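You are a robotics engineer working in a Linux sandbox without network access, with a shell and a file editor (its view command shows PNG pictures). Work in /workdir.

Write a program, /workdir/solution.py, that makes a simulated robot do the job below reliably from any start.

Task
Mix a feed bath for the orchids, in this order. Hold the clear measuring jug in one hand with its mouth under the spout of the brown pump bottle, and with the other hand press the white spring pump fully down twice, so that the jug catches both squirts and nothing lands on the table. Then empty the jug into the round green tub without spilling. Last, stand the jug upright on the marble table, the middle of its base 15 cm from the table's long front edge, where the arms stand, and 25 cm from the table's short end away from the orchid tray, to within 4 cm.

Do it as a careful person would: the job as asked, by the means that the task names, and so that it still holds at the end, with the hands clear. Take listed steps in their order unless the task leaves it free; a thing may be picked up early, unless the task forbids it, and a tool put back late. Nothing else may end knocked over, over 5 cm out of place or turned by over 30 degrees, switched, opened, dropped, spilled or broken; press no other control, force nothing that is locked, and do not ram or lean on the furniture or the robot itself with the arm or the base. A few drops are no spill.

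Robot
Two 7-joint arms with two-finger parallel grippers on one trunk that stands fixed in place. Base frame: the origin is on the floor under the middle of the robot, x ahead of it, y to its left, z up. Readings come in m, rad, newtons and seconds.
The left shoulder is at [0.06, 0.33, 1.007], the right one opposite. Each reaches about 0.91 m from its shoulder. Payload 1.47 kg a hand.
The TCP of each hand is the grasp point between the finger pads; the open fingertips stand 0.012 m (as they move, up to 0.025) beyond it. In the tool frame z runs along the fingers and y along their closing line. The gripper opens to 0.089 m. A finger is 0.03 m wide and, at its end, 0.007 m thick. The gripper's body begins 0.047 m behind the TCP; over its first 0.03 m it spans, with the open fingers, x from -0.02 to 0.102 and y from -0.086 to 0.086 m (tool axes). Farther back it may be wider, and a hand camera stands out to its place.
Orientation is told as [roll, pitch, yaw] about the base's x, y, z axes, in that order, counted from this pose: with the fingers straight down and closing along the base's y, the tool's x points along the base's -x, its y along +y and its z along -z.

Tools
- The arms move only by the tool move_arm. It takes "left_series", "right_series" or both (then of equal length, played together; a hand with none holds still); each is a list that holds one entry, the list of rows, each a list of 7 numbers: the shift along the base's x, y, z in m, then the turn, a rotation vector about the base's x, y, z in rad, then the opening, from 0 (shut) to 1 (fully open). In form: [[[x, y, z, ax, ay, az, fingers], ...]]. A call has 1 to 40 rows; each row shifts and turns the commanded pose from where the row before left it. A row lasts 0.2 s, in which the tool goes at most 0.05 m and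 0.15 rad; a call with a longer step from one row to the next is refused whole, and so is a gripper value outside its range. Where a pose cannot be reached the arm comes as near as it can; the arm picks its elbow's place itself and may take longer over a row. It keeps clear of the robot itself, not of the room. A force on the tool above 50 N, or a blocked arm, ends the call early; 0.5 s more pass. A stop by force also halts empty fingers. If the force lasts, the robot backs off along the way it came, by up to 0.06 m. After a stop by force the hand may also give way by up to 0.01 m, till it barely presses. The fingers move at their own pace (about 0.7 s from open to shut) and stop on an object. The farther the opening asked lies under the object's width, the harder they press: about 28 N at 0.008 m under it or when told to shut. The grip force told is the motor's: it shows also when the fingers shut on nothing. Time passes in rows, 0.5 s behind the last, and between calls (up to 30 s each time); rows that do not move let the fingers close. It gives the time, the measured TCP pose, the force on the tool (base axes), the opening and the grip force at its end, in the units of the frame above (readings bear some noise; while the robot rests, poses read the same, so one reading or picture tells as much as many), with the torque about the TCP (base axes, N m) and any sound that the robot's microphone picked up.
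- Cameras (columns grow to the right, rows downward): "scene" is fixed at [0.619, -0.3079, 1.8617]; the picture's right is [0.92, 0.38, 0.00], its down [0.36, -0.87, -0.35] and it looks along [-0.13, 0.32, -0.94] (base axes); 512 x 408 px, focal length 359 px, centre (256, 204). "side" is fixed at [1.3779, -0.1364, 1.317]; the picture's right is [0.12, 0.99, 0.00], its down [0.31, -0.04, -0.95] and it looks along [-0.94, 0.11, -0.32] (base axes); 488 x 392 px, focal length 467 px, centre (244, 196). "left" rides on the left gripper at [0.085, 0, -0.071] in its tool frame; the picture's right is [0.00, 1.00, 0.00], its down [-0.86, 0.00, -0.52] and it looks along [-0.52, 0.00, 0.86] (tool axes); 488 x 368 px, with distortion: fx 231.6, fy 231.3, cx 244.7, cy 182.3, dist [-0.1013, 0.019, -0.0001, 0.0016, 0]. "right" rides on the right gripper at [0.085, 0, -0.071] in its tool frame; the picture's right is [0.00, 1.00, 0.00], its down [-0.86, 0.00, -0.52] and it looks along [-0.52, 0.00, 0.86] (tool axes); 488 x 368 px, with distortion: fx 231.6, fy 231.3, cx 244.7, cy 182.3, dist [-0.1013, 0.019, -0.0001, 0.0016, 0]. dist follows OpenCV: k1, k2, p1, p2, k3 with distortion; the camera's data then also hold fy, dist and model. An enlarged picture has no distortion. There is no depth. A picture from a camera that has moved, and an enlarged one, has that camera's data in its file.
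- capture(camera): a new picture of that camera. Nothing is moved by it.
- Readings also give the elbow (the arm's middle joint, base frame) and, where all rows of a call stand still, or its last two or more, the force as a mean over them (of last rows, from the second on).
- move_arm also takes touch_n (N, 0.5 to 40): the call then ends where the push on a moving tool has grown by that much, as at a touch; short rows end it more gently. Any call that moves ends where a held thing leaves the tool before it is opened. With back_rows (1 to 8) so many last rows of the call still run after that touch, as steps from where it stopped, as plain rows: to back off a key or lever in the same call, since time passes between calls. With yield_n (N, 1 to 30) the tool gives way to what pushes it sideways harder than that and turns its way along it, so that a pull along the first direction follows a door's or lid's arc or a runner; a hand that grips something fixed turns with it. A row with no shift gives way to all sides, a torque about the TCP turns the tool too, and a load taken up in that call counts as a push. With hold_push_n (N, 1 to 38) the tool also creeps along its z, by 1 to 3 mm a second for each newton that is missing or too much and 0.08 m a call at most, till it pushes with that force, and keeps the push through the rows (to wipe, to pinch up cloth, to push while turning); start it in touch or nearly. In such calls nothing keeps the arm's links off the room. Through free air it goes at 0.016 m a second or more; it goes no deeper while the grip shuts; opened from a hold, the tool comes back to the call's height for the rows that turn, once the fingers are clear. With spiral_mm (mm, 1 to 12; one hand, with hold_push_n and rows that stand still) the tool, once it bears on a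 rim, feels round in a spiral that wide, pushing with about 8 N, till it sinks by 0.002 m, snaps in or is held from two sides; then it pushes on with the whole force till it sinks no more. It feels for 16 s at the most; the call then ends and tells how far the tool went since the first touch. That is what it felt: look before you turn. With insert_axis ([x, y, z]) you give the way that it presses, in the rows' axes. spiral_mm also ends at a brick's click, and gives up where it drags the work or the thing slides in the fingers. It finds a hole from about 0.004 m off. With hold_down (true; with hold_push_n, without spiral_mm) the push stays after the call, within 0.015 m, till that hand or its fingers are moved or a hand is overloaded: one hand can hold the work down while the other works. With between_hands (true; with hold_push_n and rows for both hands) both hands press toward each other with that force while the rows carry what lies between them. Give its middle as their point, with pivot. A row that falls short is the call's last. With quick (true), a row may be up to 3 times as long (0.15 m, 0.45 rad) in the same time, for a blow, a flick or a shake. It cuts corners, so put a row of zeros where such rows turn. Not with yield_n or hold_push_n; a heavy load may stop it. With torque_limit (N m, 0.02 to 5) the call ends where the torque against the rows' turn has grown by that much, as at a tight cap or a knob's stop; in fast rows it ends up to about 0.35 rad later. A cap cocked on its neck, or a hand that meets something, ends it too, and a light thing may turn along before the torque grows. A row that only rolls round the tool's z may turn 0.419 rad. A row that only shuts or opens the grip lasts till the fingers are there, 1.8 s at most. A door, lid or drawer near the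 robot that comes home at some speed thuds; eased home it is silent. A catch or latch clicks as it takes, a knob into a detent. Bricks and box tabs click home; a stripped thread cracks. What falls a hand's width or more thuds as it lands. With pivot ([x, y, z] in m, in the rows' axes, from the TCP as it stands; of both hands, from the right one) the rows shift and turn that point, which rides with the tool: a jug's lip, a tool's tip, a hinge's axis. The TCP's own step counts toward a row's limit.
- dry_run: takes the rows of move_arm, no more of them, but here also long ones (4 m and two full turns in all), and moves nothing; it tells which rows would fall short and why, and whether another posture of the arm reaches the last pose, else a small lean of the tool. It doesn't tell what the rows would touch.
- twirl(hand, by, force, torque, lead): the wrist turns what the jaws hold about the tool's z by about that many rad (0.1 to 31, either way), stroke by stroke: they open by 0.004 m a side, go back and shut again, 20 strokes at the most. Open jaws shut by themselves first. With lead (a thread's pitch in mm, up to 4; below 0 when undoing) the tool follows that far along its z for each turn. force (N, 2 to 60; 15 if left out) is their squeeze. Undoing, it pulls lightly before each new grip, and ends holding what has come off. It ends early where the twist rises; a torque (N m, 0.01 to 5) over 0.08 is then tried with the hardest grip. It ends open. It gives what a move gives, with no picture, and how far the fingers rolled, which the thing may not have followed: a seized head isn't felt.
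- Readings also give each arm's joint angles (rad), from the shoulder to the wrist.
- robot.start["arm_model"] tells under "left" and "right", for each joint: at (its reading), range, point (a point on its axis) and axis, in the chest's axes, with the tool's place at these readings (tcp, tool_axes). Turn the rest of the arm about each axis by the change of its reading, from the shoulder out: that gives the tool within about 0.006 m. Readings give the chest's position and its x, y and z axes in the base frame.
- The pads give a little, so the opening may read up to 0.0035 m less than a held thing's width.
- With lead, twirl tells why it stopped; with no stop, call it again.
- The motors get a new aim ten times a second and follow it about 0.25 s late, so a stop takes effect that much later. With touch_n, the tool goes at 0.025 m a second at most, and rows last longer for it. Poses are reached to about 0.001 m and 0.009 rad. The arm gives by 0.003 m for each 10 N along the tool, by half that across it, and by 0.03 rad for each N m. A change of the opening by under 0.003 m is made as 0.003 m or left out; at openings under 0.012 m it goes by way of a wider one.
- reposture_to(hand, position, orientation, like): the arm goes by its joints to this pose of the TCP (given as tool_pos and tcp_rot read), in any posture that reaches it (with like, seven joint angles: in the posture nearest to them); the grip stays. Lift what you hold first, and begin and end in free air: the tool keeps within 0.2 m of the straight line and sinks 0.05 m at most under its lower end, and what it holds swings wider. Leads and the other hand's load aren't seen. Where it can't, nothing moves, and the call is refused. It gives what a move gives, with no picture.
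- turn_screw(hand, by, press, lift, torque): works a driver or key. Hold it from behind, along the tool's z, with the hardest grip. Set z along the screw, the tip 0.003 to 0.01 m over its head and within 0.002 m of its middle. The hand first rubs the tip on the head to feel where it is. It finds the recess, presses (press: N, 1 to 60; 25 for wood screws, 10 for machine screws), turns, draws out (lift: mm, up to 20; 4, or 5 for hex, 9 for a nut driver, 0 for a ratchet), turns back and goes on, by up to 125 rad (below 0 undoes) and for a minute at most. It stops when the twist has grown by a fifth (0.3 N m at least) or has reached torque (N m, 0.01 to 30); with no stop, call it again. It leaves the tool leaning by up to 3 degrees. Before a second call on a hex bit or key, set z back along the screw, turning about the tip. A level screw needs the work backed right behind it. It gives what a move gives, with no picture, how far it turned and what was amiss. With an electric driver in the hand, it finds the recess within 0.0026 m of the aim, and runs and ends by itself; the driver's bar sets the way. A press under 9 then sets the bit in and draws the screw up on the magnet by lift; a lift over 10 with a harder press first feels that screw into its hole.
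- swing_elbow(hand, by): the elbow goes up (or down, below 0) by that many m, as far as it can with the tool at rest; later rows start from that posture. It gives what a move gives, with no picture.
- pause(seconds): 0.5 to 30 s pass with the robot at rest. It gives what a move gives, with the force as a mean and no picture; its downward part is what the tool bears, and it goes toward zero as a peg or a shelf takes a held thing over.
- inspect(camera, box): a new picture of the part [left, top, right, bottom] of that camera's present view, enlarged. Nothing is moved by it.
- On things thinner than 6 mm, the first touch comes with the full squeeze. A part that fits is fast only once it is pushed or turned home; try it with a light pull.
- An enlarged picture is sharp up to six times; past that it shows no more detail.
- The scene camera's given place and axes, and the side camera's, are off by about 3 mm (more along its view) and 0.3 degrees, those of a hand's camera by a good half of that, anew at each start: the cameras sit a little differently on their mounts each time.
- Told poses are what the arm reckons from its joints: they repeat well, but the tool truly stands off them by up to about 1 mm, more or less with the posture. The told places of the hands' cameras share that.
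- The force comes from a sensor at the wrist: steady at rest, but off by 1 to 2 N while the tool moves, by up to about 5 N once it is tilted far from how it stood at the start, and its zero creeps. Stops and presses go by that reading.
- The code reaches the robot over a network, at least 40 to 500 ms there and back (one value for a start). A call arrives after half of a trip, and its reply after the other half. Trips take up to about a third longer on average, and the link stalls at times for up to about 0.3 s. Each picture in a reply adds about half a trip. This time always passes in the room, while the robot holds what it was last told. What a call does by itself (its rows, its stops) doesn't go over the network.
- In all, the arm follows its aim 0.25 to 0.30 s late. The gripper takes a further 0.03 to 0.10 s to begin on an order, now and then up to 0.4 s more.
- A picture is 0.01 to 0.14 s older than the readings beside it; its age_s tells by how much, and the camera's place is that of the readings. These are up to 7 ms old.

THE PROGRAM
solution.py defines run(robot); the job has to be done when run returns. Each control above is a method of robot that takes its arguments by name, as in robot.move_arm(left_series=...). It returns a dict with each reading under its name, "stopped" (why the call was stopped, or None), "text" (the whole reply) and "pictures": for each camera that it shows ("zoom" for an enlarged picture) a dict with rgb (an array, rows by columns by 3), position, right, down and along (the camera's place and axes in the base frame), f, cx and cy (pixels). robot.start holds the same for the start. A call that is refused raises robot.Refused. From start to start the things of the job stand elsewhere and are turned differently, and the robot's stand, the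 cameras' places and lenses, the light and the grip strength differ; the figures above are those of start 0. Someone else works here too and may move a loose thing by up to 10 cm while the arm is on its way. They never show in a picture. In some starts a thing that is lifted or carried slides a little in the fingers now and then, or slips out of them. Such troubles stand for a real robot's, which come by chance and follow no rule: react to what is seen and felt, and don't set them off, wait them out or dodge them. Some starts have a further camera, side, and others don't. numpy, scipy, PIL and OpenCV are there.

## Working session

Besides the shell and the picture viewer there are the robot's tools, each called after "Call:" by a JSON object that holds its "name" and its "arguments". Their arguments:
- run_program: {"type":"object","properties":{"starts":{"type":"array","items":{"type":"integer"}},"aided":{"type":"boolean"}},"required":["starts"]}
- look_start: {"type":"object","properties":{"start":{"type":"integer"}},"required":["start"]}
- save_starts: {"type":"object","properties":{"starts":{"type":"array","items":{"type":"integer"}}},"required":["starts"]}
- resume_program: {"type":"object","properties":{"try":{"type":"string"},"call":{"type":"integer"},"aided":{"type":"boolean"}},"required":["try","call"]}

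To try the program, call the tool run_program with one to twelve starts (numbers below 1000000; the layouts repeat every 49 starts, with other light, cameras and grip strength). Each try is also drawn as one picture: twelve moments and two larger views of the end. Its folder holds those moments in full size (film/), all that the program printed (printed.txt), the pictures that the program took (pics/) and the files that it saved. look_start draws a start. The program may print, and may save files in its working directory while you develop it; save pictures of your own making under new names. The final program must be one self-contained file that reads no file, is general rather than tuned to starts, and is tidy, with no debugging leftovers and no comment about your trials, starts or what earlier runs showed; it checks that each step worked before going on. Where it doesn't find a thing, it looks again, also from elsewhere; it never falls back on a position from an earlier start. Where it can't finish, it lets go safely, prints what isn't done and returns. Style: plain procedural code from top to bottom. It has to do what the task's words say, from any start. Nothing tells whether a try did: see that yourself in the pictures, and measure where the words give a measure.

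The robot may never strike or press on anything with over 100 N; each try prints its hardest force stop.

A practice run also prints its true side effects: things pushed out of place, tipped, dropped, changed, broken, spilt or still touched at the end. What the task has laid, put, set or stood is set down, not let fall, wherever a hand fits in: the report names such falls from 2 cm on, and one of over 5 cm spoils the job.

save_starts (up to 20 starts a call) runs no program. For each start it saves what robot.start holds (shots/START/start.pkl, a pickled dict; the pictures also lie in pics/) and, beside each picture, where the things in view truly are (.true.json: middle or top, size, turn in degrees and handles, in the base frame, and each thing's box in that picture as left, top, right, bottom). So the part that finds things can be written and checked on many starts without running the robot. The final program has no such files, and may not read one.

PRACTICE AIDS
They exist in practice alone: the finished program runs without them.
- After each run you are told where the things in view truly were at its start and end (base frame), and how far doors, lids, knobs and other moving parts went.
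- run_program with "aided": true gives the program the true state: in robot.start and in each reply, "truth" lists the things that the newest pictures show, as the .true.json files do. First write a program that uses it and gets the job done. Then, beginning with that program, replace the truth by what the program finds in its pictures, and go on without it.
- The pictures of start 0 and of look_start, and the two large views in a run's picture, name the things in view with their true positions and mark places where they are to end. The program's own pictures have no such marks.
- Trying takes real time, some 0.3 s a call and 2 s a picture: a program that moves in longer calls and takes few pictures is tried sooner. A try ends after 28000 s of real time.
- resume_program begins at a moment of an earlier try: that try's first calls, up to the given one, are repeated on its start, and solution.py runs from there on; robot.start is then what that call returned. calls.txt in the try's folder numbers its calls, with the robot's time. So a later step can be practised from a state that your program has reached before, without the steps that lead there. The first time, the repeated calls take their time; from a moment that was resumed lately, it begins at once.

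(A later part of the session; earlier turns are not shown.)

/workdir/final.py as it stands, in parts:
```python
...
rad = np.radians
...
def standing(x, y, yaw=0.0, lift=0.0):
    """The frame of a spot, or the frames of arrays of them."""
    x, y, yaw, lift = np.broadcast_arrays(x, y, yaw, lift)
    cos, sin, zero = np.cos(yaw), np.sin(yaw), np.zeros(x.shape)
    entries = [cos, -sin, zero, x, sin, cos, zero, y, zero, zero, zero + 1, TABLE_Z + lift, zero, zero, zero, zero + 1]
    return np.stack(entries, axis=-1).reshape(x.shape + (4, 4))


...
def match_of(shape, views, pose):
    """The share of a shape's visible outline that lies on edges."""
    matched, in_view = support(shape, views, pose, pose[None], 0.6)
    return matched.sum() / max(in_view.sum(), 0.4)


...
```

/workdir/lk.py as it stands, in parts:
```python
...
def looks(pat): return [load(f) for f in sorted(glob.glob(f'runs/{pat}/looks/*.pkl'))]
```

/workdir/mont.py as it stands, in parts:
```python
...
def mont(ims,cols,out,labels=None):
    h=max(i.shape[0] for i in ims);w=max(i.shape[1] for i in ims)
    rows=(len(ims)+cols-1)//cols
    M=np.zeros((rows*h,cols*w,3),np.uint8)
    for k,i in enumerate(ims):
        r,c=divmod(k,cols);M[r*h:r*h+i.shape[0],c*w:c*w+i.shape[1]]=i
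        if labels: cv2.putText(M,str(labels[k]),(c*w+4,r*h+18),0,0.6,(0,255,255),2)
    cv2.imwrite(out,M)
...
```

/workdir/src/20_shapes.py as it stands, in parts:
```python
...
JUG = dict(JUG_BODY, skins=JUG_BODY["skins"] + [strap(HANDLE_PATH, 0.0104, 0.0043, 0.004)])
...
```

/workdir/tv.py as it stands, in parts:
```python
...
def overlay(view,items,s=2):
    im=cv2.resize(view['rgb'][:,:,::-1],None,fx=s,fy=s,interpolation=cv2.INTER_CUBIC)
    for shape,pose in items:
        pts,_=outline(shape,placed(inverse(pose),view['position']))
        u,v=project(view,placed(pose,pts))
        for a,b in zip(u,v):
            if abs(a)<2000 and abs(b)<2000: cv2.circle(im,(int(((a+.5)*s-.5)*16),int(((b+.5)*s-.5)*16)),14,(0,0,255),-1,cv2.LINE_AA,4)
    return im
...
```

```bash
cd /workdir; cat src/40_plan.py src/50_motion.py
```

```text
# ---------------------------------------------------------------- planning
# A grip is the tool's frame within the jug's frame. A cost is infinite for what cannot be done.

class Setback(Exception):
    """A step did not work out."""


SHOULDER = {"left": np.array([0.06, 0.33, 1.007]), "right": np.array([0.06, -0.33, 1.007])}
JOINT_SENSE = {"left": -1.0, "right": 1.0}
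UPPER_ARM, FOREARM, HAND_LENGTH, WRIST_OFFSET = 0.298, 0.351, 0.247, 0.076
HOVER_Z, STAND_OFF, CARRY_LIFT, CATCH_LIFT = 1.10, 0.08, 0.018, 0.014
GOAL = np.array([0.15, 0.25, 0.0])

# Balls (x, y, z, radius) that cover the hand and the jug.
HAND_BALLS = np.array([(0, 0, -0.15, 0.05), (0, 0, -0.2, 0.05), (0, 0, -0.25, 0.055), (-0.04, 0, -0.1, 0.025)]
                      + [(x, side * y, z, radius) for side in (-1, 1) for x, y, z, radius in (
                          (0, 0.012, 0.006, 0.018), (0, 0.03, -0.025, 0.02), (0, 0.052, -0.05, 0.022),
                          (0, 0.025, -0.1, 0.042), (0.08, 0.02, -0.075, 0.028))])
JUG_BALLS = np.vstack([np.insert(JUG_BODY["skins"][0][::5, :-1:4].reshape(-1, 3), 3, 0.002, axis=1),
                       np.insert(ring(JUG_RADIUS, JUG_HEIGHT - 0.002, 0.012)[:-1:2], 3, 0.002, axis=1),
                       [(x, 0, z, 0.011) for x, z in resampled(HANDLE_PATH, 0.022)]])

# The pads lie on the flat faces of the handle, one finger between the handle and the wall.
HANDLE_GRIP = backed(frame((0.0965, 0, 0.088), turn((0, rad(3), 0)) @ pointing(rad(90), rad(30))), 0.011)
# The pads lie on the wall, one finger inside; the hand may lean along the wall.
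RIM_GRIPS = np.array([frame(axes=turn(rad(where) * UP)) @ frame((0.057, 0, JUG_HEIGHT - 0.014), turn((0, rad(3.7), 0)))
                      @ frame(axes=pointing(rad(facing), rad(90 - lean)))
                      for where in (-135, -105, -75, -50, 50, 75, 105, 135)
                      for facing in (-90, 90) for lean in (-12, 0, 12, 24)])

# While pouring: tilt in degrees, distance of the lip short of the tub's middle, height of the lip.
POUR = np.array([(0, 0.115, 0.165), (20, 0.09, 0.175), (45, 0.045, 0.175), (60, 0.035, 0.16), (70, 0.03, 0.15),
                 (80, 0.03, 0.14), (90, 0.025, 0.13), (105, 0.02, 0.125)])


def wrist_of(hand, tools):
    """From the shoulder to the wrist with the elbow up, and the way from the wrist to the tool's axis."""
    reach = tools[..., :3, 3] - HAND_LENGTH * tools[..., :3, 2] - SHOULDER[hand]
    offset = unit(np.cross(tools[..., :3, 2], np.cross(UP, reach)))
    return reach - WRIST_OFFSET * offset, offset


def posture(hand, tools):
    """Rough joint angles with the elbow up."""
    x, z = tools[..., :3, 0], tools[..., :3, 2]
    reach, offset = wrist_of(hand, tools)
    span, ahead = norm(reach, axis=-1), unit(reach * (1, 1, 0))
    rise = np.arcsin(reach[..., 2] / span)
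    at_shoulder, at_wrist = (np.arccos(np.clip((near ** 2 + span ** 2 - far ** 2) / (2 * near * span), -1, 1))
                             for near, far in ((UPPER_ARM, FOREARM), (FOREARM, UPPER_ARM)))
    upper, fore = rise + at_shoulder + rad(10.2), rise - at_wrist - rad(12.8)
    bend = np.arccos(np.clip(dot(z, ahead) * np.cos(fore) + z[..., 2] * np.sin(fore), -1, 1))
    bend *= np.sign(fore - np.arctan2(z[..., 2], dot(z, ahead)))
    roll = np.arctan2(dot(np.cross(offset, x), z), dot(offset, x))
    sense = JOINT_SENSE[hand]
    return np.stack([sense * bearing(reach), np.pi / 2 - upper, 0 * span, upper - fore, 0 * span, bend, sense * roll], -1)


def balls_at(frames, balls):
    centres = balls[:, :3] @ np.swapaxes(frames[..., :3, :3], -1, -2) + frames[..., None, :3, 3]
    return centres, balls[:, 3]


def room_for(job, centres, radii):
    """The least gap between a set of balls and the tub or the bottle, which count as upright cylinders."""
    cylinders = [(job.tub, 0, 0, TUB_HEIGHT, TUB_RADIUS), (job.bottle, 0, 0, 0.122, 0.045),
                 (job.bottle, 0, 0, 0.138, 0.034), (job.bottle, 0, 0, PUMP_TOP, 0.018),
                 (job.bottle, SPOUT_LENGTH, NOZZLE[2], 0.202, 0.007)]
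    cylinders += [(job.bottle, along, 0.19, 0.202, 0.009) for along in (0.03, 0.05, 0.07)]
    heights, room = centres[..., 2] - TABLE_Z, np.inf
    for thing, along, bottom, top, radius in cylinders:
        x, y, _ = placed(thing, (along, 0, 0))
        beside = np.hypot(centres[..., 0] - x, centres[..., 1] - y) - radius
        beyond = np.maximum(bottom - heights, heights - top)
        gap = np.hypot(np.maximum(beside, 0), np.maximum(beyond, 0)) + np.minimum(np.maximum(beside, beyond), 0)
        room = np.minimum(room, (gap - radii).min(axis=-1))
    return room


def cost_of(*loads):
    """A load is 0 or less with room to spare and 1 at the limit."""
    loads = np.maximum(np.broadcast_arrays(*loads), 0)
    return np.where(loads.max(axis=0) < 1, (loads ** 2).sum(axis=0), np.inf)


def arm_cost(job, hand, tools):
    """How near tool frames bring the arm to its limits and the hand to the things on the table."""
    reach, joints = wrist_of(hand, tools)[0], posture(hand, tools)
    span, sideways = norm(reach, axis=-1), np.abs(dot(tools[..., :3, 2], unit(np.cross(UP, reach))))
    room = np.minimum(room_for(job, *balls_at(tools, HAND_BALLS)),
                      room_for(job, (SHOULDER[hand] + reach)[..., None, :], 0.06))
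    return cost_of((0.04 - room) / 0.032, (span - 0.57) / 0.065, (0.29 - span) / 0.13, (sideways - 0.3) / 0.6,
                   (-joints[..., 5] - 1.2) / 0.45, (np.abs(joints[..., 6]) - 2.0) / 0.75)


def jug_cost(job, jugs, least_room=0.004):
    """How near frames of the jug bring it to other things and to the edge of the table's free front strip."""
    room = room_for(job, *balls_at(jugs, JUG_BALLS))
    depth = placed(inverse(job.table), jugs[..., :3, 3])[..., 0]
    astray = np.maximum(np.maximum(0.06 - depth, depth - 0.24), 0)
    return cost_of((0.03 - room) / (0.03 - least_room)) + 6 * astray


def hover_over(hand, tools):
    """Frames in the free air above tool frames, drawn toward the shoulder where the arm would not reach.
    A hand that comes from the side hovers in line with the arm, which keeps its wrist from flipping."""
    high = tools.copy()
    if np.all(tools[..., 2, 2] > -0.7):
        high[..., :3, :3] = pointing(bearing(tools[..., :3, 3] - SHOULDER[hand]), rad(18))
        high[..., 2, 3] = HOVER_Z + 0.03
    high[..., 2, 3] = np.maximum(high[..., 2, 3], HOVER_Z)
    reach = wrist_of(hand, high)[0]
    ahead, far = unit(high[..., :3, 3] * (1, 1, 0) - SHOULDER[hand] * (1, 1, 0)), norm(reach[..., :2], axis=-1)
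    farthest = np.sqrt(np.maximum(0.59 ** 2 - reach[..., 2] ** 2, 0.1))
    high[..., :3, 3] += (np.clip(far, 0.24, farthest) - far)[..., None] * ahead
    return high


def access_cost(job, hand, tools):
    """The cost of the way between the free air and tool frames at the jug."""
    ready = backed(tools, STAND_OFF)
    way = np.array([ready + share * (end - ready) for end in (tools, hover_over(hand, ready))
                    for share in (0, 0.25, 0.5, 0.75, 1)])
    way[..., :3, :3] = unit(way[..., :3, :3].swapaxes(-1, -2)).swapaxes(-1, -2)
    return arm_cost(job, hand, way).max(axis=0)


def table_spots(job, depths, stations):
    return placed(job.table, [(depth, station, 0) for depth in depths for station in stations])[:, :2]


def plan_route(job, hand, grip, start, end):
    """The cost and the frames of the best way for the held jug between two spots: low over the table,
    straight or round a corner, and over the top of things only where nothing else will do."""
    start, end = np.array(start), np.array(end)
    joint_change = posture(hand, standing(*end) @ grip) - posture(hand, standing(*start) @ grip)
    free_turn = JOINT_SENSE[hand] * (joint_change[0] - joint_change[6])
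    end[2] = start[2] + free_turn + wrapped(end[2] - start[2] - free_turn)
    routes = [(start, (2 * start + end) / 3, (start + 2 * end) / 3, end)]
    routes += [(start, start + (0, 0, 0, rise), end + (0, 0, 0, rise), end) for rise in (0.12, 0.22)]
    for x, y in table_spots(job, np.arange(-0.06, 0.25, 0.05), np.arange(0.15, 0.86, 0.07)):
        for yaw in np.linspace(start[2], end[2], 3):
            via = np.array([x, y, yaw, CARRY_LIFT])
            routes.append((start, via, (via + end) / 2, end))
    routes = np.array(routes)
    spots = np.concatenate([np.linspace(routes[:, leg], routes[:, leg + 1], 12, axis=1) for leg in range(3)], axis=1)
    jugs = standing(*np.moveaxis(spots, -1, 0))
    least_room = min(0.004, room_for(job, *balls_at(standing(*start), JUG_BALLS)) - 0.003)
    costs = arm_cost(job, hand, jugs @ grip) + jug_cost(job, jugs, least_room)
    length = norm(np.diff(routes, axis=1)[..., [0, 1, 3]], axis=2).sum(axis=1)
    costs = costs.max(axis=1) + costs.mean(axis=1) + 2 * length + 20 * (routes[..., 3].max(axis=1) - CARRY_LIFT)
    return costs.min(), jugs[np.argmin(costs)]


def cheapest(options, costs, purpose):
    if not np.isfinite(np.min(costs)):
        raise Setback(f"there is no room or reach to {purpose}")
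    return options[np.argmin(costs)]


def handle_spots(places, lift):
    """Spots at the places, with the handle turned in each way that may suit the left hand."""
    return np.array([(x, y, bearing(np.array([x, y, 0]) - SHOULDER["left"]) + yaw, lift)
                     for x, y in places for yaw in rad(np.arange(-140, -59, 10))])


def plan_catch(job, grip):
    """The spot at which the jug's mouth is best placed under the nozzle."""
    nozzle = placed(job.bottle, NOZZLE)
    places = placed(job.bottle, [NOZZLE + (x, y, 0) for x in np.arange(0.016, 0.037, 0.004)
                                 for y in np.arange(-0.036, 0.037, 0.004)])
    spots = handle_spots(places[:, :2], CATCH_LIFT)
    jugs = standing(*spots.T)
    costs = (arm_cost(job, "left", jugs @ grip) + jug_cost(job, jugs)
             + 2 * cost_of((norm(spots[:, :2] - nozzle[:2], axis=1) - 0.018) / 0.027))
    return cheapest(spots, costs, "hold the jug under the spout")


def pouring(job, yaw, tilts):
    """Frames of the jug at tilts (in degrees) over the tub, with its handle toward a yaw."""
    jugs = []
    for tilt in tilts:
        short, height = (np.interp(tilt, POUR[:, 0], POUR[:, column]) for column in (1, 2))
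        axes = turn(yaw * UP) @ turn((0, -rad(tilt), 0))
        jugs.append(frame(job.tub[:3, 3] + short * heading(yaw) + height * UP - axes @ JUG_LIP, axes))
    return np.array(jugs)


def plan_pours(job, grip):
    """The spots beside the tub from which the jug can be tilted, the best one first."""
    yaws = bearing(job.tub[:3, 3] - SHOULDER["left"]) + rad(np.arange(-150, -39, 5))
    jugs = np.array([pouring(job, yaw, np.linspace(0, POUR[-1, 0], 19)) for yaw in yaws])
    costs = (arm_cost(job, "left", jugs @ grip) + jug_cost(job, jugs)).max(axis=1)
    cheapest(yaws, costs, "pour into the tub")
    return [spot_of(jugs[i, 0]) for i in np.argsort(costs) if np.isfinite(costs[i])]


def plan_goal(job, grip):
    spots = handle_spots([placed(job.table, GOAL)[:2]], CARRY_LIFT)
    costs = access_cost(job, "left", standing(*spots[:, :3].T) @ grip) + jug_cost(job, standing(*spots.T))
    return cheapest(spots, costs, "stand the jug at its place")


def next_spot(job, grip):
    if job.strokes < 2:
        return plan_catch(job, grip)
    return plan_goal(job, grip) if job.emptied else plan_pours(job, grip)[0]


def handle_cost(job):
    """The cost of taking the jug by its handle as it stands, and of carrying it on from there."""
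    start = spot_of(job.jug) + (0, 0, 0, CARRY_LIFT)
    onward = plan_route(job, "left", HANDLE_GRIP, start, next_spot(job, HANDLE_GRIP))[0]
    return access_cost(job, "left", job.jug @ HANDLE_GRIP) if np.isfinite(onward) else np.inf


def plan_turn(job):
    """A hand, a rim grip and a spot by which the jug comes to stand with its handle toward the left hand."""
    start = spot_of(job.jug) + (0, 0, 0, CARRY_LIFT)
    spots = handle_spots(table_spots(job, np.arange(0.08, 0.21, 0.03), np.arange(0.2, 0.75, 0.04)), CARRY_LIFT)
    jugs = standing(*spots[:, :3].T)
    spot_costs = (3 * access_cost(job, "left", jugs @ HANDLE_GRIP) + 2 * jug_cost(job, jugs)
                  + norm(spots[:, :2] - start[:2], axis=1) + norm(spots[:, :2] - next_spot(job, HANDLE_GRIP)[:2], axis=1))
    options = []
    for hand in SHOULDER:
        lean = np.arccos(-RIM_GRIPS[:, 2, 2])
        grip_costs = access_cost(job, hand, job.jug @ RIM_GRIPS) + 3 * lean ** 2
        good = np.argsort(spot_costs)[:60]
        for grip, grip_cost in zip(RIM_GRIPS, grip_costs):
            if np.isfinite(grip_cost):
                costs = grip_cost + spot_costs[good] + access_cost(job, hand, jugs[good] @ grip)
                options.append((costs.min(), hand, grip, spots[good[np.argmin(costs)]]))
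    options = sorted(options, key=lambda option: option[0])[:6]
    costs = [cost + plan_route(job, hand, grip, start, spot)[0] for cost, hand, grip, spot in options]
    return cheapest(options, costs + [np.inf], "turn the jug")[1:]


def plan_parking(job, hand, grip, start):
    """The nearest spot at which the held jug can be stood and let go."""
    places = np.vstack([start[:2], table_spots(job, np.arange(0.08, 0.21, 0.03), np.arange(0.15, 1.05, 0.04))])
    spots = np.array([(x, y, start[2] + yaw, CARRY_LIFT) for x, y in places for yaw in (0, -0.3, 0.3)])
    jugs = standing(*spots[:, :3].T)
    costs = access_cost(job, hand, jugs @ grip) + jug_cost(job, jugs) + 8 * norm(spots[:, :2] - start[:2], axis=1)
    costs[placed(inverse(job.table), jugs[:, :3, 3])[:, 0] < JUG_FOOT + 0.01] = np.inf
    return cheapest(spots, costs, "put the jug down")


# ---------------------------------------------------------------- moving the arms

FULL_OPENING = 0.089
LOOKOUT = {"left": frame((0.40, 0.24, 1.21), pointing(-0.1, rad(52))),
           "right": frame((0.40, -0.27, 1.21), pointing(0.05, rad(52)))}
ASIDE = {"left": frame((0.38, 0.47, 1.24), pointing(-0.4, rad(48))),
         "right": frame((0.38, -0.50, 1.24), pointing(0.4, rad(48)))}


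def order(job, control, **arguments):
    try:
        reply = getattr(job.robot, control)(**arguments)
    except job.robot.Refused as refusal:
        raise Setback(f"{control} was refused: {refusal}") from refusal
    if "left_tool_pos" in reply:
        job.reading = reply
    return reply


def tool_frame(job, hand):
    turned = Rotation.from_euler("xyz", job.reading[hand + "_tcp_rot"]).as_matrix()
    return frame(job.reading[hand + "_tool_pos"], turned @ FINGERS_DOWN)


def upward_force(job, hand, seconds=0.5):
    order(job, "pause", seconds=seconds)
    return job.reading[hand + "_mean force"][2]


def look(job, *cameras):
    order(job, "pause", seconds=0.5)
    return [dict(order(job, "capture", camera=camera)["pictures"][camera])
            for camera in cameras if camera in job.robot.start["pictures"]]


def rows_between(frames):
    turns = Rotation.from_matrix(frames[:, :3, :3])
    return np.hstack([np.diff(frames[:, :3, 3], axis=0), (turns[1:] * turns[:-1].inv()).as_rotvec()])


def rows_along(frames, step, turn_step):
    """Short rows through tool frames, which start and end gently."""
    legs = rows_between(frames)
    efforts = np.maximum(norm(legs[:, :3], axis=1) / step, norm(legs[:, 3:], axis=1) / turn_step)
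    efforts = np.r_[0, np.cumsum(efforts + 1e-6)]
    share = np.linspace(0, 1, int(1.5 * efforts[-1]) + 2)
    stations = efforts[-1] * np.minimum(share ** 2 * (3 - 2 * share), 1)
    places = np.column_stack([np.interp(stations, efforts, column) for column in frames[:, :3, 3].T])
    turns = Slerp(efforts, Rotation.from_matrix(frames[:, :3, :3]))(stations).as_matrix()
    return rows_between(np.array([frame(place, axes) for place, axes in zip(places, turns)]))


def play(job, hand, rows, **guard):
    """Plays rows of shifts and turns. Tells why they were stopped, if they were."""
    rows = np.insert(np.array(rows, float), 6, job.opening[hand] / FULL_OPENING, axis=1)
    for part in np.array_split(rows, (len(rows) + 39) // 40):
        stopped = order(job, "move_arm", **{hand + "_series": [part.tolist()]}, **guard)["stopped"]
        if stopped:
            return stopped
    return None


def move(job, hand, frames, step=0.035, turn_step=0.1, **guard):
    """Takes the tool through frames in the free air and checks that it got to the last one."""
    stopped = play(job, hand, rows_along(np.array([tool_frame(job, hand), *frames]), step, turn_step), **guard)
    distance, angle = apart(tool_frame(job, hand), frames[-1])
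    if stopped or distance > 0.008 or angle > 0.07:
        raise Setback(f"the {hand} hand did not get through: {stopped or 'it fell short'}")


def within_reach(job, hand, frames):
    rows = rows_between(np.array([tool_frame(job, hand), *frames]))
    rows = np.insert(rows, 6, job.opening[hand] / FULL_OPENING, axis=1)
    return hand + " hand would fall short" not in order(job, "dry_run", **{hand + "_series": [rows.tolist()]})


def set_fingers(job, hand, opening):
    job.opening[hand] = opening
    play(job, hand, np.zeros((2, 6)))


def swing(job, hand, target):
    """Takes an empty hand that is up in the free air to a frame up there, with the elbow up and the wrist unwound."""
    distance, angle = apart(tool_frame(job, hand), target)
    if distance > 0.005 or angle > 0.03:
        orientation = Rotation.from_matrix(target[:3, :3] @ FINGERS_DOWN.T).as_euler("xyz")
        order(job, "reposture_to", hand=hand, position=target[:3, 3].tolist(), orientation=orientation.tolist(),
              like=posture(hand, target).tolist())
        if apart(tool_frame(job, hand), target)[0] > 0.02:
            raise Setback(f"the {hand} arm did not get to its place in the free air")


def withdraw(job, hand):
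    """Draws an empty hand back along its fingers and up into the free air."""
    tool = tool_frame(job, hand)
    if tool[2, 3] < HOVER_Z - 0.02:
        ready = backed(tool, STAND_OFF)
        move(job, hand, [ready], step=0.02)
        move(job, hand, [hover_over(hand, ready)])
```

```bash
cd /workdir; cat src/60_task.py; cat build.sh devlog.py ed.py lk.py
```

```text
# ---------------------------------------------------------------- keeping track of the things

SHAPE = {"jug": JUG, "tub": TUB, "bottle": PUMP_BOTTLE}
LEAST_MATCH = {"table": 0.25, "jug": 0.33, "tub": 0.45, "bottle": 0.38}


def survey(job):
    """Finds the table and the three things, from further places and with further cameras if need be."""
    missing = list(LEAST_MATCH)
    for lookouts, fixed_cameras in ((LOOKOUT, ()), (ASIDE, ("scene",)), (LOOKOUT, ("scene", "side"))):
        for hand in sorted(SHOULDER, key=lambda hand: -JOINT_SENSE[hand] * tool_frame(job, hand)[1, 3]):
            set_fingers(job, hand, FULL_OPENING)
            swing(job, hand, lookouts[hand])
        views = look(job, "left", "right", *fixed_cameras)
        for thing in list(missing):
            if thing == "table":
                pose, match = find_table(views)
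            elif "table" in missing:
                break
            else:
                pose, match = find_standing(thing, views, *placed(job.table, [(0, 0.04, 0), (0.4, 1.2, 0)]))
            if match >= LEAST_MATCH[thing]:
                setattr(job, thing, pose)
                missing.remove(thing)
        if not missing:
            return
    raise Setback(f"the {missing[0]} is not to be seen")


def shows(views, thing, pose):
    """Whether at least one view, which nothing blocks, shows the thing at a pose."""
    return max(match_of(SHAPE[thing], [view], pose) for view in views) >= LEAST_MATCH[thing]


def has_moved(job, thing, views):
    """Finds a standing thing anew near its last place and tells whether someone has moved it."""
    before = getattr(job, thing)
    spread = (0.005, 0.005, 0, 0, 0, 0 if thing == "tub" else 0.04)
    pose = refined(SHAPE[thing], views, before, spread, blurs=(5.0, 2.5, 1.2, 0.6))
    if not shows(views, thing, pose):
        pose = find_standing(thing, views, before[:2, 3] - 0.12, before[:2, 3] + 0.12)[0]
    distance, angle = apart(before, pose)
    moved = distance > 0.012 or angle > 0.2
    if moved and not shows(views, thing, pose):
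        raise Setback(f"the {thing} is no longer to be seen where it was")
    setattr(job, thing, pose)
    return moved


def held_jug(job):
    return tool_frame(job, job.holder) @ inverse(job.grip)


def bears_jug(job):
    return job.unloaded - upward_force(job, job.holder) > 0.9


def check_hold(job, views):
    """Sees how the jug sits in the fingers now, and gives the hold up if it has slid far or is gone."""
    jug = refined(JUG, views, held_jug(job), (0.001, 0.003, 0.004, 0.04, 0.02, 0.02), job.grip[:3, 3],
                  blurs=(5.0, 2.5, 1.2, 0.6))
    if not shows(views, "jug", jug):
        raise Setback("the jug is not to be seen in the hand")
    grip = inverse(jug) @ tool_frame(job, job.holder)
    distance, angle = apart(grip, job.grip)
    if distance > 0.010 or angle > rad(6):
        job.grip = grip
    distance, angle = apart(job.grip, job.planned_grip)
    if distance > 0.025 or angle > rad(15):
        raise Setback("the jug has slid in the fingers")


# ---------------------------------------------------------------- handling the jug

HANDLE_OPENING, RIM_OPENING = 0.027, 0.036


def take(job, hand, grip, opening):
    """Takes the standing jug with a grip and lifts it a little."""
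    other = "left" if hand == "right" else "right"
    swing(job, other, ASIDE[other])
    swing(job, hand, hover_over(hand, backed(job.jug @ grip, STAND_OFF)))
    job.opening[hand] = opening
    for distance in (STAND_OFF, 0.045, None):
        if has_moved(job, "jug", look(job, hand, other)):
            raise Setback("the jug has been moved")
        if distance:
            move(job, hand, [backed(job.jug @ grip, distance)], step=0.025)
    job.unloaded = upward_force(job, hand)
    move(job, hand, [backed(job.jug @ grip, 0.014)], step=0.006, touch_n=6)
    set_fingers(job, hand, opening - 0.008)
    move(job, hand, [job.jug @ grip], step=0.005, touch_n=6)
    set_fingers(job, hand, 0)
    job.holder, job.grip, job.planned_grip, job.release = hand, grip, grip, opening - 0.006
    move(job, hand, [shifted(job.jug @ grip, CARRY_LIFT * UP)], step=0.006)
    if not bears_jug(job):
        raise Setback("the hand does not bear the jug")


def carry(job, spot):
    cost, jugs = plan_route(job, job.holder, job.grip, spot_of(held_jug(job)), spot)
    if not np.isfinite(cost):
        raise Setback("there is no free way for the jug")
    move(job, job.holder, jugs @ job.grip, step=0.02, turn_step=0.08)


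def release(job):
    hand, job.holder = job.holder, None
    set_fingers(job, hand, job.release)
    withdraw(job, hand)


def stand_jug(job):
    """Lowers the held jug until the table bears it, lets go and draws the hand away."""
    hand = job.holder
    rows = int((max(spot_of(held_jug(job))[3], 0) + 0.014) / 0.002)
    if not play(job, hand, [(0, 0, -0.002, 0, 0, 0)] * rows, touch_n=4):
        raise Setback("the jug has not come to stand on the table")
    release(job)


def let_go(job):
    """Stands a held jug on the table and brings both hands up into the free air."""
    if job.holder and bears_jug(job):
        carry(job, plan_parking(job, job.holder, job.grip, spot_of(held_jug(job))))
        stand_jug(job)
    elif job.holder:
        release(job)
    for hand in SHOULDER:
        withdraw(job, hand)


def turn_jug(job):
    hand, grip, spot = plan_turn(job)
    take(job, hand, grip, RIM_OPENING)
    carry(job, spot)
    stand_jug(job)


# ---------------------------------------------------------------- the steps of the job

FINGERTIP_EDGE = np.array([-0.014, 0.0, 0.024])


def pressing(job):
    """The tool's frame with the shut fingertips on the middle of the pump's head."""
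    head = placed(job.bottle, PUMP_TOP * UP)
    axes = pointing(bearing(head - SHOULDER["right"]) + rad(5), rad(62))
    return frame(head - axes @ FINGERTIP_EDGE, axes)


def hold_under_spout(job):
    """Brings the jug's mouth under the nozzle, and sees from both hands that it is there."""
    press = pressing(job)
    above = hover_over("right", shifted(press, 0.14 * UP - 0.1 * unit(press[:3, 2] * (1, 1, 0))))
    set_fingers(job, "right", FULL_OPENING)
    swing(job, "right", above)
    for _ in range(5):
        views = look(job, "left", "right")
        has_moved(job, "bottle", views)
        check_hold(job, views)
        spot, jug, nozzle = plan_catch(job, job.grip), held_jug(job), placed(job.bottle, NOZZLE)
        astray = max(norm((point - nozzle)[:2]) for point in placed(jug, [(0, 0, JUG_HEIGHT), (0, 0, 0.06)]))
        if astray < norm(spot[:2] - nozzle[:2]) + 0.005 and 0.006 < spot_of(jug)[3] < 0.025:
            return
        carry(job, spot)
    raise Setback("the jug's mouth does not stay under the spout")


def press_pump(job):
    """Presses the pump down until it gives no more, and lets it rise again."""
    press = pressing(job)
    set_fingers(job, "right", 0)
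    move(job, "right", [shifted(press, 0.05 * UP)])
    move(job, "right", [shifted(press, 0.012 * UP)], step=0.012)
    free = upward_force(job, "right")
    touched = play(job, "right", [(0, 0, -0.0015, 0, 0, 0)] * 15, touch_n=3)
    top = height = tool_frame(job, "right")[2, 3]
    if not touched or abs(top - press[2, 3]) > 0.008:
        raise Setback("the fingers have not met the pump's head")
    down = np.r_[-UP - 0.1 * unit(press[:3, 2] * (1, 1, 0)), 0, 0, 0]
    sunk = 0.0
    for depth in (2 * PUMP_STROKE + 0.002, 0.004, 0.004, 0.004, 0.004, 0.004):
        play(job, "right", [down * depth / 8] * 8)
        sunk += depth
        force = upward_force(job, "right") - free
        gave, height = height - tool_frame(job, "right")[2, 3], tool_frame(job, "right")[2, 3]
        if gave < 0.001 or force > 35 or top - height > PUMP_STROKE + 0.006:
            break
    fully_down = force > 10 and PUMP_STROKE - 0.005 < top - height < PUMP_STROKE + 0.006
    job.strokes += int(fully_down)
    play(job, "right", [-down * (sunk + 0.02) / 8] * 8)
    move(job, "right", [shifted(press, 0.05 * UP), hover_over("right", backed(press, STAND_OFF))], step=0.02)
    order(job, "pause", seconds=2)
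    if not fully_down:
        raise Setback("the pump has not gone fully down")


def tub_has_moved(job):
    views = look(job, "left", "right", "scene", "side")
    check_hold(job, views[:2])
    return has_moved(job, "tub", views)


def tilt(job, yaw, first, last, turn_step):
    move(job, "left", pouring(job, yaw, np.linspace(first, last, 22)) @ job.grip, step=0.02, turn_step=turn_step)


def reachable_pour(job):
    for spot in plan_pours(job, job.grip)[:10]:
        cost, jugs = plan_route(job, "left", job.grip, spot_of(held_jug(job)), spot)
        jugs = np.vstack([jugs[2::3], pouring(job, spot[2], np.linspace(0, POUR[-1, 0], 22))])
        if np.isfinite(cost) and within_reach(job, "left", jugs @ job.grip):
            return spot
    raise Setback("the arm cannot tilt the jug over the tub")


def empty_jug(job):
    """Tilts the jug slowly over the tub, which the right hand watches, and waits for the last drops."""
    post = np.array([0.36, -0.3, 1.27])
    set_fingers(job, "right", FULL_OPENING)
    swing(job, "right", frame(post, pointing(bearing(job.tub[:3, 3] - post) - rad(15), rad(25))))
    tub_has_moved(job)
    for _ in range(4):
        spot = reachable_pour(job)
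        carry(job, spot)
        if tub_has_moved(job):
            continue
        tilt(job, spot[2], 0, 40, 0.06)
        if tub_has_moved(job):
            continue
        tilt(job, spot[2], 40, POUR[-1, 0], 0.025)
        order(job, "pause", seconds=3)
        job.emptied = bool(held_jug(job)[2, 2] < np.cos(rad(100)) and job.reading["left_width"] > 0.005)
        tilt(job, spot[2], POUR[-1, 0], 0, 0.07)
        if job.emptied:
            return
    raise Setback("the jug has not been emptied")


def stands_at_goal(job):
    return job.emptied and norm((job.jug[:3, 3] - placed(job.table, GOAL))[:2]) < 0.02


def run(robot):
    job = SimpleNamespace(robot=robot, reading=robot.start, opening=dict.fromkeys(SHOULDER, FULL_OPENING),
                          holder=None, strokes=0, emptied=False)
    just_turned = False
    for _ in range(14):
        try:
            let_go(job)
            survey(job)
            if stands_at_goal(job):
                print("Done: both squirts are caught, the jug is emptied into the tub and stands at its place.")
                return
            if handle_cost(job) > (5 if just_turned else 0.7):
                turn_jug(job)
                just_turned = True
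                continue
            just_turned = False
            take(job, "left", HANDLE_GRIP, HANDLE_OPENING)
            while job.strokes < 2:
                hold_under_spout(job)
                press_pump(job)
            if not job.emptied:
                empty_jug(job)
            swing(job, "right", ASIDE["right"])
            for _ in range(2):
                check_hold(job, look(job, "left", "right"))
                carry(job, plan_goal(job, job.grip))
            stand_jug(job)
        except Setback as setback:
            print(f"Setback: {setback}.")
    try:
        let_go(job)
    except Setback as setback:
        print(f"Setback: {setback}.")
    steps = ["the pump is not pressed twice into the jug"] * (job.strokes < 2) + ["the jug is not emptied"] * (not job.emptied)
    print("Not done: " + "; ".join(steps + ["the jug is not seen to stand at its place"]) + ".")
#!/bin/bash
cd /workdir
cat src/[1-9]*.py > final.py
if [ "$1" = final ]; then cp final.py solution.py; else cat final.py devlog.py > solution.py; fi
python -c "import solution"


# ================= development logging (not part of the final file)
import json as _json, time as _time
np.set_printoptions(precision=3, suppress=True, linewidth=200)
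_D = SimpleNamespace(truth={}, n=0, job=None, out=open("log.txt", "w"), brief=[])
def _log(*a):
    t = _D.job.reading.get("time", 0) if _D.job else 0
    print(f"[{_D.n} t={t}]", *a, file=_D.out, flush=True)
_order = order
def order(job, control, **k):
    _D.job = job
    r = _order(job, control, **k); _D.n += 1
    for t in r.get("truth", []): _D.truth[t["name"]] = dict(t, n=_D.n)
    if control in ("move_arm", "reposture_to"):
        h = k.get("hand") or [x for x in k if x.endswith("_series")][0][:-7]
        ex = [l for l in r["text"].split("\n") if not l.startswith(("left_", "right_", "chest", "time", "left joints", "right joints"))]
        _log(" ", control[:4], h[0], np.array(r[h + "_tool_pos"]).round(4).tolist(), "q", np.array(r[h + "_joint angles"]).round(2), "F", r[h + "_ft_force"], "T", r[h + "_torque"], "w", r[h + "_width"], r[h + "_grasp_force"], *[e[:160] for e in ex])
    if control == "dry_run": _log("  dry", r["text"][:260])
    if control == "pause" and k["seconds"] > 0.5: _log("  pause", r["left_mean force"], r["right_mean force"])
    return r
def _true(thing):
    t = _D.truth.get({"jug": "measuring jug", "tub": "soaking tub", "bottle": "feed pump"}[thing])
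    if not t: return None
    if thing == "jug":
        a = rad(t["yaw"]); return np.r_[(np.array(t["centre"]) - 0.015 * heading(a))[:2], a, t["foot_top_z"][0] - 0.78, t["tilt"]]
    return np.r_[t["centre"][:2], 0, 0, 0] if thing == "tub" else np.r_[t["handles"][0][:2], np.pi, 0, t.get("now", 0)]
def _err(thing, pose):
    t = _true(thing); s = spot_of(pose)
    o = f"{thing} ({s[0]:.3f},{s[1]:.3f},{np.degrees(s[2]):.0f},z{s[3]*1e3:.0f},tilt{np.degrees(np.arccos(min(1, pose[2,2]))):.0f})"
    if t is not None: o += f" err({(s[0]-t[0])*1e3:.0f},{(s[1]-t[1])*1e3:.0f},{np.degrees(wrapped(s[2]-t[2])):.0f}) true z{t[3]*1e3:.0f} tilt{t[4]}"
    return o
def _wrap(name, after=None):
    f = globals()[name]
    def g(*a, **k):
        if not after: _log(name, *[x for x in a[1:] if isinstance(x, (str, int, float)) or getattr(x, "ndim", 2) == 1])
        try: r = f(*a, **k)
        except Setback as e:
            _log("SETBACK in", name, e); raise
        if after: after(r, *a)
        return r
    globals()[name] = g
def _after_refined(r, shape, views, pose, spread, *a):
    _D.last = [round(match_of(shape, [v], r), 2) for v in views]; _D.lastpose = r
_wrap("refined", _after_refined)
_wrap("find_standing", lambda r, thing, views, *a: _log("  find", _err(thing, r[0]), f"m={r[1]:.2f}", [round(float(match_of(SHAPE[thing], [v], r[0])), 2) for v in views]))
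_wrap("find_table", lambda r, *a: _log("  table", spot_of(r[0]), f"m={r[1]:.2f}"))
_wrap("has_moved", lambda r, job, thing, views: _log("  again", _err(thing, getattr(job, thing)), "m", [round(float(match_of(SHAPE[thing], [v], getattr(job, thing))), 2) for v in views], "MOVED" * int(r)))
_check_hold = check_hold
def check_hold(job, v):
    g0 = job.grip
    try: return _check_hold(job, v)
    except Setback as e:
        _log("SETBACK in check_hold", e); raise
    finally:
        g = inverse(_D.lastpose) @ tool_frame(job, job.holder); d = job.planned_grip @ inverse(g)
        _log("  hold", _err("jug", _D.lastpose), "m", [float(x) for x in _D.last], "slide", ((g - job.planned_grip)[:3, 3] * 1e3).round(1), np.degrees(Rotation.from_matrix(d[:3, :3]).as_rotvec()).round(1), "UPDATED" * (g0 is not job.grip))
import pickle as _pickle, os as _os
def _after_look(r, job, *cams):
    _os.makedirs("looks", exist_ok=True)
    _pickle.dump(dict(views=[{k: (cv2.imencode(".png", x)[1] if k == "rgb" else x) for k, x in v.items()} for v in r], cams=cams, truth=dict(_D.truth), n=_D.n, holder=job.holder, grip=getattr(job, "grip", None), tools={h: tool_frame(job, h) for h in SHOULDER}), open(f"looks/{_D.n:03d}.pkl", "wb"))
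_wrap("look", _after_look)
_wrap("upward_force", lambda r, job, hand, *a: _log("  force", hand, job.reading[hand + "_mean force"]))
_wrap("handle_cost", lambda r, job: _log("handle_cost", r))
_wrap("plan_turn", lambda r, job: _log("plan_turn", r[0], round(np.degrees(bearing(r[1][:3, 3]))), "lean", round(np.degrees(np.arccos(-r[1][2, 2]))), r[2]))
for _n in "survey take carry stand_jug hold_under_spout press_pump empty_jug tilt withdraw".split(): _wrap(_n)
def sub(path, old, new):
    s=open(path).read()
    assert s.count(old)==1, (path, s.count(old), old)
    open(path,'w').write(s.replace(old,new))
exec(open('tv.py').read())
def load(f):
    d=pickle.load(open(f,'rb'))
    for v in d['views']: v['rgb']=cv2.imdecode(v['rgb'],1)
    d['T']=truth_poses(d['truth']); d['f']=f
    return d
def looks(pat): return [load(f) for f in sorted(glob.glob(f'runs/{pat}/looks/*.pkl'))]
```

```bash
cd /workdir; cat tv.py c4.py c6.py c8.py t3.py; ls runs; grep -v "^\[[0-9]* t=[0-9.]*\]   \(move\|repo\)" runs/014_start14/log.txt | cut -c1-200 | tail -50
```

```text
import glob,json,sys,time,os,pickle
exec(''.join(open(f).read() for f in sorted(glob.glob('src/[1-9]*.py'))))
from dev import loadpic
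from mont import mont
np.set_printoptions(precision=3,suppress=True,linewidth=190)
def overlay(view,items,s=2):
    im=cv2.resize(view['rgb'][:,:,::-1],None,fx=s,fy=s,interpolation=cv2.INTER_CUBIC)
    for shape,pose in items:
        pts,_=outline(shape,placed(inverse(pose),view['position']))
        u,v=project(view,placed(pose,pts))
        for a,b in zip(u,v):
            if abs(a)<2000 and abs(b)<2000: cv2.circle(im,(int(((a+.5)*s-.5)*16),int(((b+.5)*s-.5)*16)),14,(0,0,255),-1,cv2.LINE_AA,4)
    return im
def truth_poses(T):
    o={}
    if 'measuring jug' in T:
        t=T['measuring jug'];a=rad(t['yaw']);c=np.array(t['centre'])-0.015*heading(a);o['jug']=standing(c[0],c[1],a)
    if 'soaking tub' in T: o['tub']=standing(*T['soaking tub']['centre'][:2])
    if 'feed pump' in T: o['bottle']=standing(*T['feed pump']['handles'][0][:2],np.pi)
    if 'marble table front strip' in T:
        m=T['marble table front strip']['top'];o['corner']=standing(m[0]-0.135,m[1]-0.65)
    return o
def shot(s,cams):
    T={}
    for f in glob.glob(f'shots/{s}/pics/*.true.json'):
        for t in json.load(open(f))['things']: T[t['name']]=t
    return [loadpic(f'shots/{s}/pics/000_{c}.png') for c in cams if os.path.exists(f'shots/{s}/pics/000_{c}.png')],truth_poses(T)
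def surv(d,cams):
    return [loadpic(sorted(glob.glob(f'{d}/pics/*{c}.png'))[-1]) for c in cams],truth_poses(json.load(open(d+'/truth.json')))
exec(open('lk.py').read())
L=[d for d in looks(sys.argv[1]) if d['holder']]
ims=[];names=[]
for d in L:
    t=d['truth']['measuring jug'];tool=d['tools'][d['holder']];J=tool@inverse(HANDLE_GRIP)
    print(d['n'],'centre',placed(inverse(J),t['centre'])*1e3,'handle',placed(inverse(J),t['handles'][0])*1e3,'tilt',t['tilt'],'planned tilt',np.degrees(np.arccos(J[2,2])).round(1),'yaw',t['yaw'],np.degrees(spot_of(J)[2]).round(1))
    ims.append(overlay(d['views'][d['cams'].index(d['holder'])],[(JUG,J)],1));names.append(str(d['n']))
if len(sys.argv)>2: mont(ims,3,'v/z.png',names)
exec(open('lk.py').read())
C=HANDLE_GRIP[:3,3]
for run in sorted(glob.glob('runs/01[34]_*')):
    L=[d for d in looks(run[5:]) if d['holder']=='left' and d['n']<150 and abs(d['tools']['left'][2,2])<0.7]
    if not L: continue
    print(run);ref=None
    for d in L:
        t=d['truth']['measuring jug'];tool=d['tools']['left'];J=tool@inverse(HANDLE_GRIP);v=d['views'][:1]
        h=placed(inverse(J),t['handles'][0])
        if ref is None:
            P=refined(JUG,v,J,(0.001,0.003,0.003,0.03,0.02,0.02),C,blurs=(5.0,2.5,1.2,0.6));ref=inverse(J)@P;h0=h
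            print('   ref',(placed(ref,C)-C)*1e3,np.degrees(Rotation.from_matrix(ref[:3,:3]).as_rotvec()),'true',(h-(0.095,0,0.08))*1e3,round(match_of(JUG,v,P),2));continue
        o=f"{d['n']:4d} true {((h-h0)[1:]*1e3).round(1)} tilt {t['tilt']-np.degrees(np.arccos(J[2,2])):.0f} "
        for sp in ((0,0,0.004,0,0,0),(0,0,0.004,0.03,0,0),(0,0.002,0.004,0.03,0,0),(0,0,0.004,0.03,0,0.02)):
            P=refined(JUG,v,J@ref,sp,C,blurs=(5.0,2.5,1.2,0.6));D=inverse(J@ref)@P
            o+=f" | {((placed(D,C)-C)[1:]*1e3).round(1)} {np.degrees(Rotation.from_matrix(D[:3,:3]).as_rotvec()[[0,2]]).round(1)} {match_of(JUG,v,P):.2f}"
        print(o)
exec(open('lk.py').read())
from scipy.optimize import minimize
C=HANDLE_GRIP[:3,3]
def top(p):
    R,Z,b,w,t,dx,dz,dz2,rw=p
    rim=np.stack([ring(R+b*np.cos(a),Z+b*np.sin(a),0.012) for a in ROUND[::4]],axis=1)
    path=np.array(HANDLE_PATH[:6])+(dx,dz);path[0]=(0.061,HANDLE_PATH[0][1]+dz2)
    wall=np.array([ring(rw-0.06*(0.135-z),z)[:20] for z in np.linspace(0.085,0.135,8)])
    return dict(JUG,creases=[],skins=[rim,strap(path,w,t,0.002),wall])
def data():
    D=[]
    for run in sorted(glob.glob('runs/01[34]_*')):
        L=[d for d in looks(run[5:]) if d['holder']=='left' and d['n']<150 and abs(d['tools']['left'][2,2])<0.7]
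        for d in L:
            t=d['truth']['measuring jug'];J=d['tools']['left']@inverse(HANDLE_GRIP)
            h=placed(inverse(J),t['handles'][0])-(0.095,0,0.08);c=placed(inverse(J),t['centre'])-(0.015,0,0.0725)
            D.append(dict(run=run[5:],n=d['n'],v=d['views'][:1],J=J,h=h,c=c,tilt=t['tilt'],first=d is L[0]))
    return D
if __name__=='__main__':
    D=data();F=[d for d in D if d['first']]+[d for d in D if abs(d['h'][2])<0.0015 and d['h'][1]>0.001 and not d['first']][::3]
    print(len(F))
    for d in F:
        rz=(d['h'][1]-d['c'][1])/0.08;d['P0']=d['P']=d['J']@frame((d['c'][0],d['c'][1]-0.015*rz,d['c'][2]),turn((0,0,rz)))
    p=np.array([0.0585,0.1437,0.0015,0.011,0.0045,0,0,0,0.0582])
    for it in range(5):
        S=top(p)
        for d in F: d['P']=refined(S,d['v'],d['P0'],(0.001,0.002,0.002,0.015,0.01,0.01),C,blurs=(4.0,2.0,1.0,0.6))
        E=np.array([np.r_[placed(inverse(d['P0'])@d['P'],C)-C,Rotation.from_matrix((inverse(d['P0'])@d['P'])[:3,:3]).as_rotvec()] for d in F])
        print('bias',E.mean(0)*(1e3,1e3,1e3,57,57,57),'sd',E.std(0)*(1e3,1e3,1e3,57,57,57),'match',np.mean([match_of(S,d['v'],d['P']) for d in F]).round(3),p*1e3)
        m=E.mean(0)
        for d in F: d['Q']=varied(d['P'],-m[None],C)[0]
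        f=lambda x:-np.mean([support(S_,d['v'],d['Q'],d['Q'][None],1.0)[0].sum() for S_ in [top(x*1e-3)] for d in F])
        r=minimize(f,p*1e3,method='Nelder-Mead',options=dict(maxfev=350,initial_simplex=np.vstack([p*1e3,p*1e3+0.6*np.eye(9)])));p=r.x*1e-3
exec(open('tv.py').read())
def layout(s):
    T=shot(s,())[1]
    return SimpleNamespace(jug=T['jug'],tub=T['tub'],bottle=T['bottle'],table=T['corner'],strokes=0,emptied=False)
def fs(s): return f'({s[0]:.3f},{s[1]:.3f},{np.degrees(wrapped(s[2])):.0f})'
def plan_all(job):
    out='';G=HANDLE_GRIP
    hc=handle_cost(job);out+=f'J{fs(spot_of(job.jug))} h={hc:.2f} '
    s=spot_of(job.jug)+(0,0,0,CARRY_LIFT)
    if hc>0.7:
        hand,grip,spot=plan_turn(job);c,w=plan_route(job,hand,grip,s,spot)
        out+=f'TURN {hand[0]} at{np.degrees(bearing(grip[:3,3])):.0f} lean{np.degrees(np.arccos(-grip[2,2])):.0f} a={access_cost(job,hand,job.jug@grip):.2f} ->{fs(spot)} r={c:.1f} z={w[:,2,3].max()-.78:.2f} '
        job.jug=standing(*spot[:3]);out+=f'h={handle_cost(job):.2f} ';s=spot
    for name,f in(('catch',plan_catch),('pour',lambda j,g:plan_pours(j,g)[0]),('goal',plan_goal)):
        e=f(job,G);c,w=plan_route(job,'left',G,s,e);s=e
        out+=f'{name}{fs(e)} r={c:.1f} '
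        if w[:,2,3].max()>0.81: out+='HIGH '
        if name=='catch': out+=f'off={norm(e[:2]-placed(job.bottle,NOZZLE)[:2])*1e3:.0f} gap={room_for(job,*balls_at(standing(*e),JUG_BALLS))*1e3:.0f} '
    return out
if __name__=='__main__':
  for s in range(49):
    t=time.time();job=layout(s)
    try: o=plan_all(job)
    except Setback as e: o='FAIL '+str(e)
    print(s,o,f'{time.time()-t:.1f}s')
004_start3
005_start3
005_start6
006_start23
007_start35
008_start35
009_start0
009_start11
009_start12
009_start13
009_start22
009_start27
009_start3
009_start32
009_start41
009_start45
009_start6
009_start9
010_start24
010_start34
011_start0
011_start34
012_start34
013_start0
013_start13
013_start34
013_start4
014_start1
014_start10
014_start14
014_start15
014_start17
014_start2
014_start24
014_start27
014_start5
014_start6
014_start7
014_start8
015_start8
016_start8
[85 t=119.6] press_pump
[89 t=126.4]   force right [0.46, 0.03, 0.24]
[92 t=132.8]   force right [-0.31, -0.59, 19.24]
[94 t=136.1]   force right [-2.04, -1.1, 23.42]
[97 t=143.0]   pause [-0.44, 0.06, -3.22] [0.65, 0.12, 0.2]
[97 t=143.0] empty_jug
[104 t=148.1]   hold jug (0.570,-0.156,-143,z12,tilt3) err(4,-2,1) true z13 tilt0.0 m [0.69, 0.39] slide [-0.8 -2.8  4.6] [2.6 0.8 0.2] 
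[104 t=148.1]   again tub (0.548,0.341,-0,z-0,tilt0) err(2,2,-0) true z0 tilt0.0 m [0.0, 0.72, 0.86, 0.83] 
[105 t=148.1]   dry every row is in reach
[105 t=148.1] carry [ 0.6    0.162 -1.287  0.02 ]
[112 t=160.5]   hold jug (0.608,0.164,-76,z15,tilt2) err(6,3,-2) true z19 tilt0.0 m [0.7, 0.22] slide [-0.3 -2.1  6.2] [ 1.9  0.6 -1.6] 
[112 t=160.5]   again tub (0.548,0.341,-0,z-0,tilt0) err(2,2,-0) true z0 tilt0.0 m [0.04, 0.43, 0.77, 0.81] 
[112 t=160.5] tilt -1.2870489200465745 0 40 0.06
[118 t=166.9]   hold jug (0.611,0.147,-73,z108,tilt40) err(21,-48,-0) true z65 tilt39.0 m [0.7, 0.1] slide [-0.9 -0.5  3.5] [ 2.2 -0.2 -1.7] 
[118 t=166.9]   again tub (0.549,0.339,-0,z-0,tilt0) err(3,0,-0) true z0 tilt0.0 m [0.02, 0.25, 0.57, 0.8] 
[118 t=166.9] tilt -1.2870489200465745 40 105.0 0.025
[121 t=186.8]   pause [-0.41, -0.57, -0.37] [-0.16, -0.36, -0.21]
[121 t=186.8] tilt -1.2870489200465745 105.0 0 0.07
[126 t=198.0]   hold jug (0.610,0.165,-74,z18,tilt4) err(6,4,-0) true z19 tilt1.0 m [0.66, 0.28] slide [-1.  -3.3  4.8] [ 3.3  1.1 -0.4] 
[126 t=198.0] carry [ 0.578 -0.358 -2.845  0.018]
[131 t=209.3]   hold jug (0.581,-0.361,-165,z17,tilt1) err(4,-0,-2) true z18 tilt0.0 m [0.68, 0.49] slide [1.1 0.4 4. ] [ 0.9  1.4 -1.9] 
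[131 t=209.3] carry [ 0.578 -0.358 -2.845  0.018]
[132 t=210.9] stand_jug
[134 t=215.2] withdraw left
[136 t=219.9] withdraw left
[136 t=219.9] withdraw right
[136 t=219.9] survey
[143 t=228.3]   table [ 0.428 -0.608  0.     0.   ] m=0.95
[143 t=228.3]   find jug (0.503,0.317,-133,z0,tilt0) err(-76,678,31) true z0 tilt0.0 m=0.47 [0.52, 0.28]
[143 t=228.3]   find tub (0.544,0.338,0,z0,tilt0) err(-2,-1,0) true z0 tilt0.0 m=0.88 [0.95, 0.75]
[143 t=228.3]   find bottle (0.679,-0.152,180,z-0,tilt0) err(-1,-2,-0) true z0 tilt-0.0 m=0.64 [0.65, 0.63]
[143 t=228.3] handle_cost inf
[143 t=228.3] SETBACK in plan_turn there is no room or reach to turn the jug
[143 t=228.3] withdraw left
[143 t=228.3] withdraw right
[143 t=228.3] survey
[148 t=234.4]   table [ 0.428 -0.608  0.     0.   ] m=0.95
[148 t=234.4]   find jug (0.503,0.317,-132,z0,tilt0) err(-77,678,32) true z0 tilt0.0 m=0.47 [0.51, 0.28]
[148 t=234.4]   find tub (0.545,0.338,-0,z-0,tilt0) err(-1,-1,-0) true z0 tilt0.0 m=0.88 [0.94, 0.76]
[148 t=234.4]   find bottle (0.679,-0.152,180,z0,tilt0) err(-1,-2,-0) true z0 tilt-0.0 m=0.64 [0.64, 0.64]
[148 t=234.4] handle_cost inf
[148 t=234.4] SETBACK in plan_turn there is no room or reach to turn the jug
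[148 t=234.4] withdraw left
[148 t=234.4] withdraw right
[148 t=234.4] survey
[153 t=240.4]   table [ 0.428 -0.608  0.     0.   ] m=0.95
[153 t=240.4]   find jug (0.657,-0.144,34,z-0,tilt0) err(78,218,-162) true z0 tilt0.0 m=0.30 [0.23, 0.37]
[153 t=240.4]   find tub (0.545,0.338,-0,z0,tilt0) err(-1,-1,-0) true z0 tilt0.0 m=0.88 [0.94, 0.76]
[153 t=240.4]   find bottle (0.679,-0.152,180,z-0,tilt0) err(-1,-2,-0) true z0 tilt-0.0 m=0.65 [0.65, 0.65]
[161 t=250.8]   find jug (0.576,-0.358,-164,z0,tilt0) err(-3,3,0) true z0 tilt0.0 m=0.54 [0.53, 0.43, 0.59]
```

```bash
cd /workdir; ls runs/014_start14/looks; cat > c9.py <<'E'
exec(open('lk.py').read())
L=looks('014_start14')
d=[d for d in L if d['n']==143][0]
print([round(match_of(JUG,[v],d['T']['jug']),2) for v in d['views']])
mont([overlay(v,[(JUG,d['T']['jug']),(JUG,standing(0.503,0.317,rad(-133)))],2) for v in d['views']],2,'v/z.png',['l','r'])
E
python c9.py
```

```text
007.pkl
012.pkl
016.pkl
020.pkl
039.pkl
044.pkl
048.pkl
052.pkl
064.pkl
068.pkl
085.pkl
104.pkl
112.pkl
118.pkl
126.pkl
131.pkl
143.pkl
148.pkl
153.pkl
161.pkl
[np.float64(0.41), np.float64(0.44)]
```

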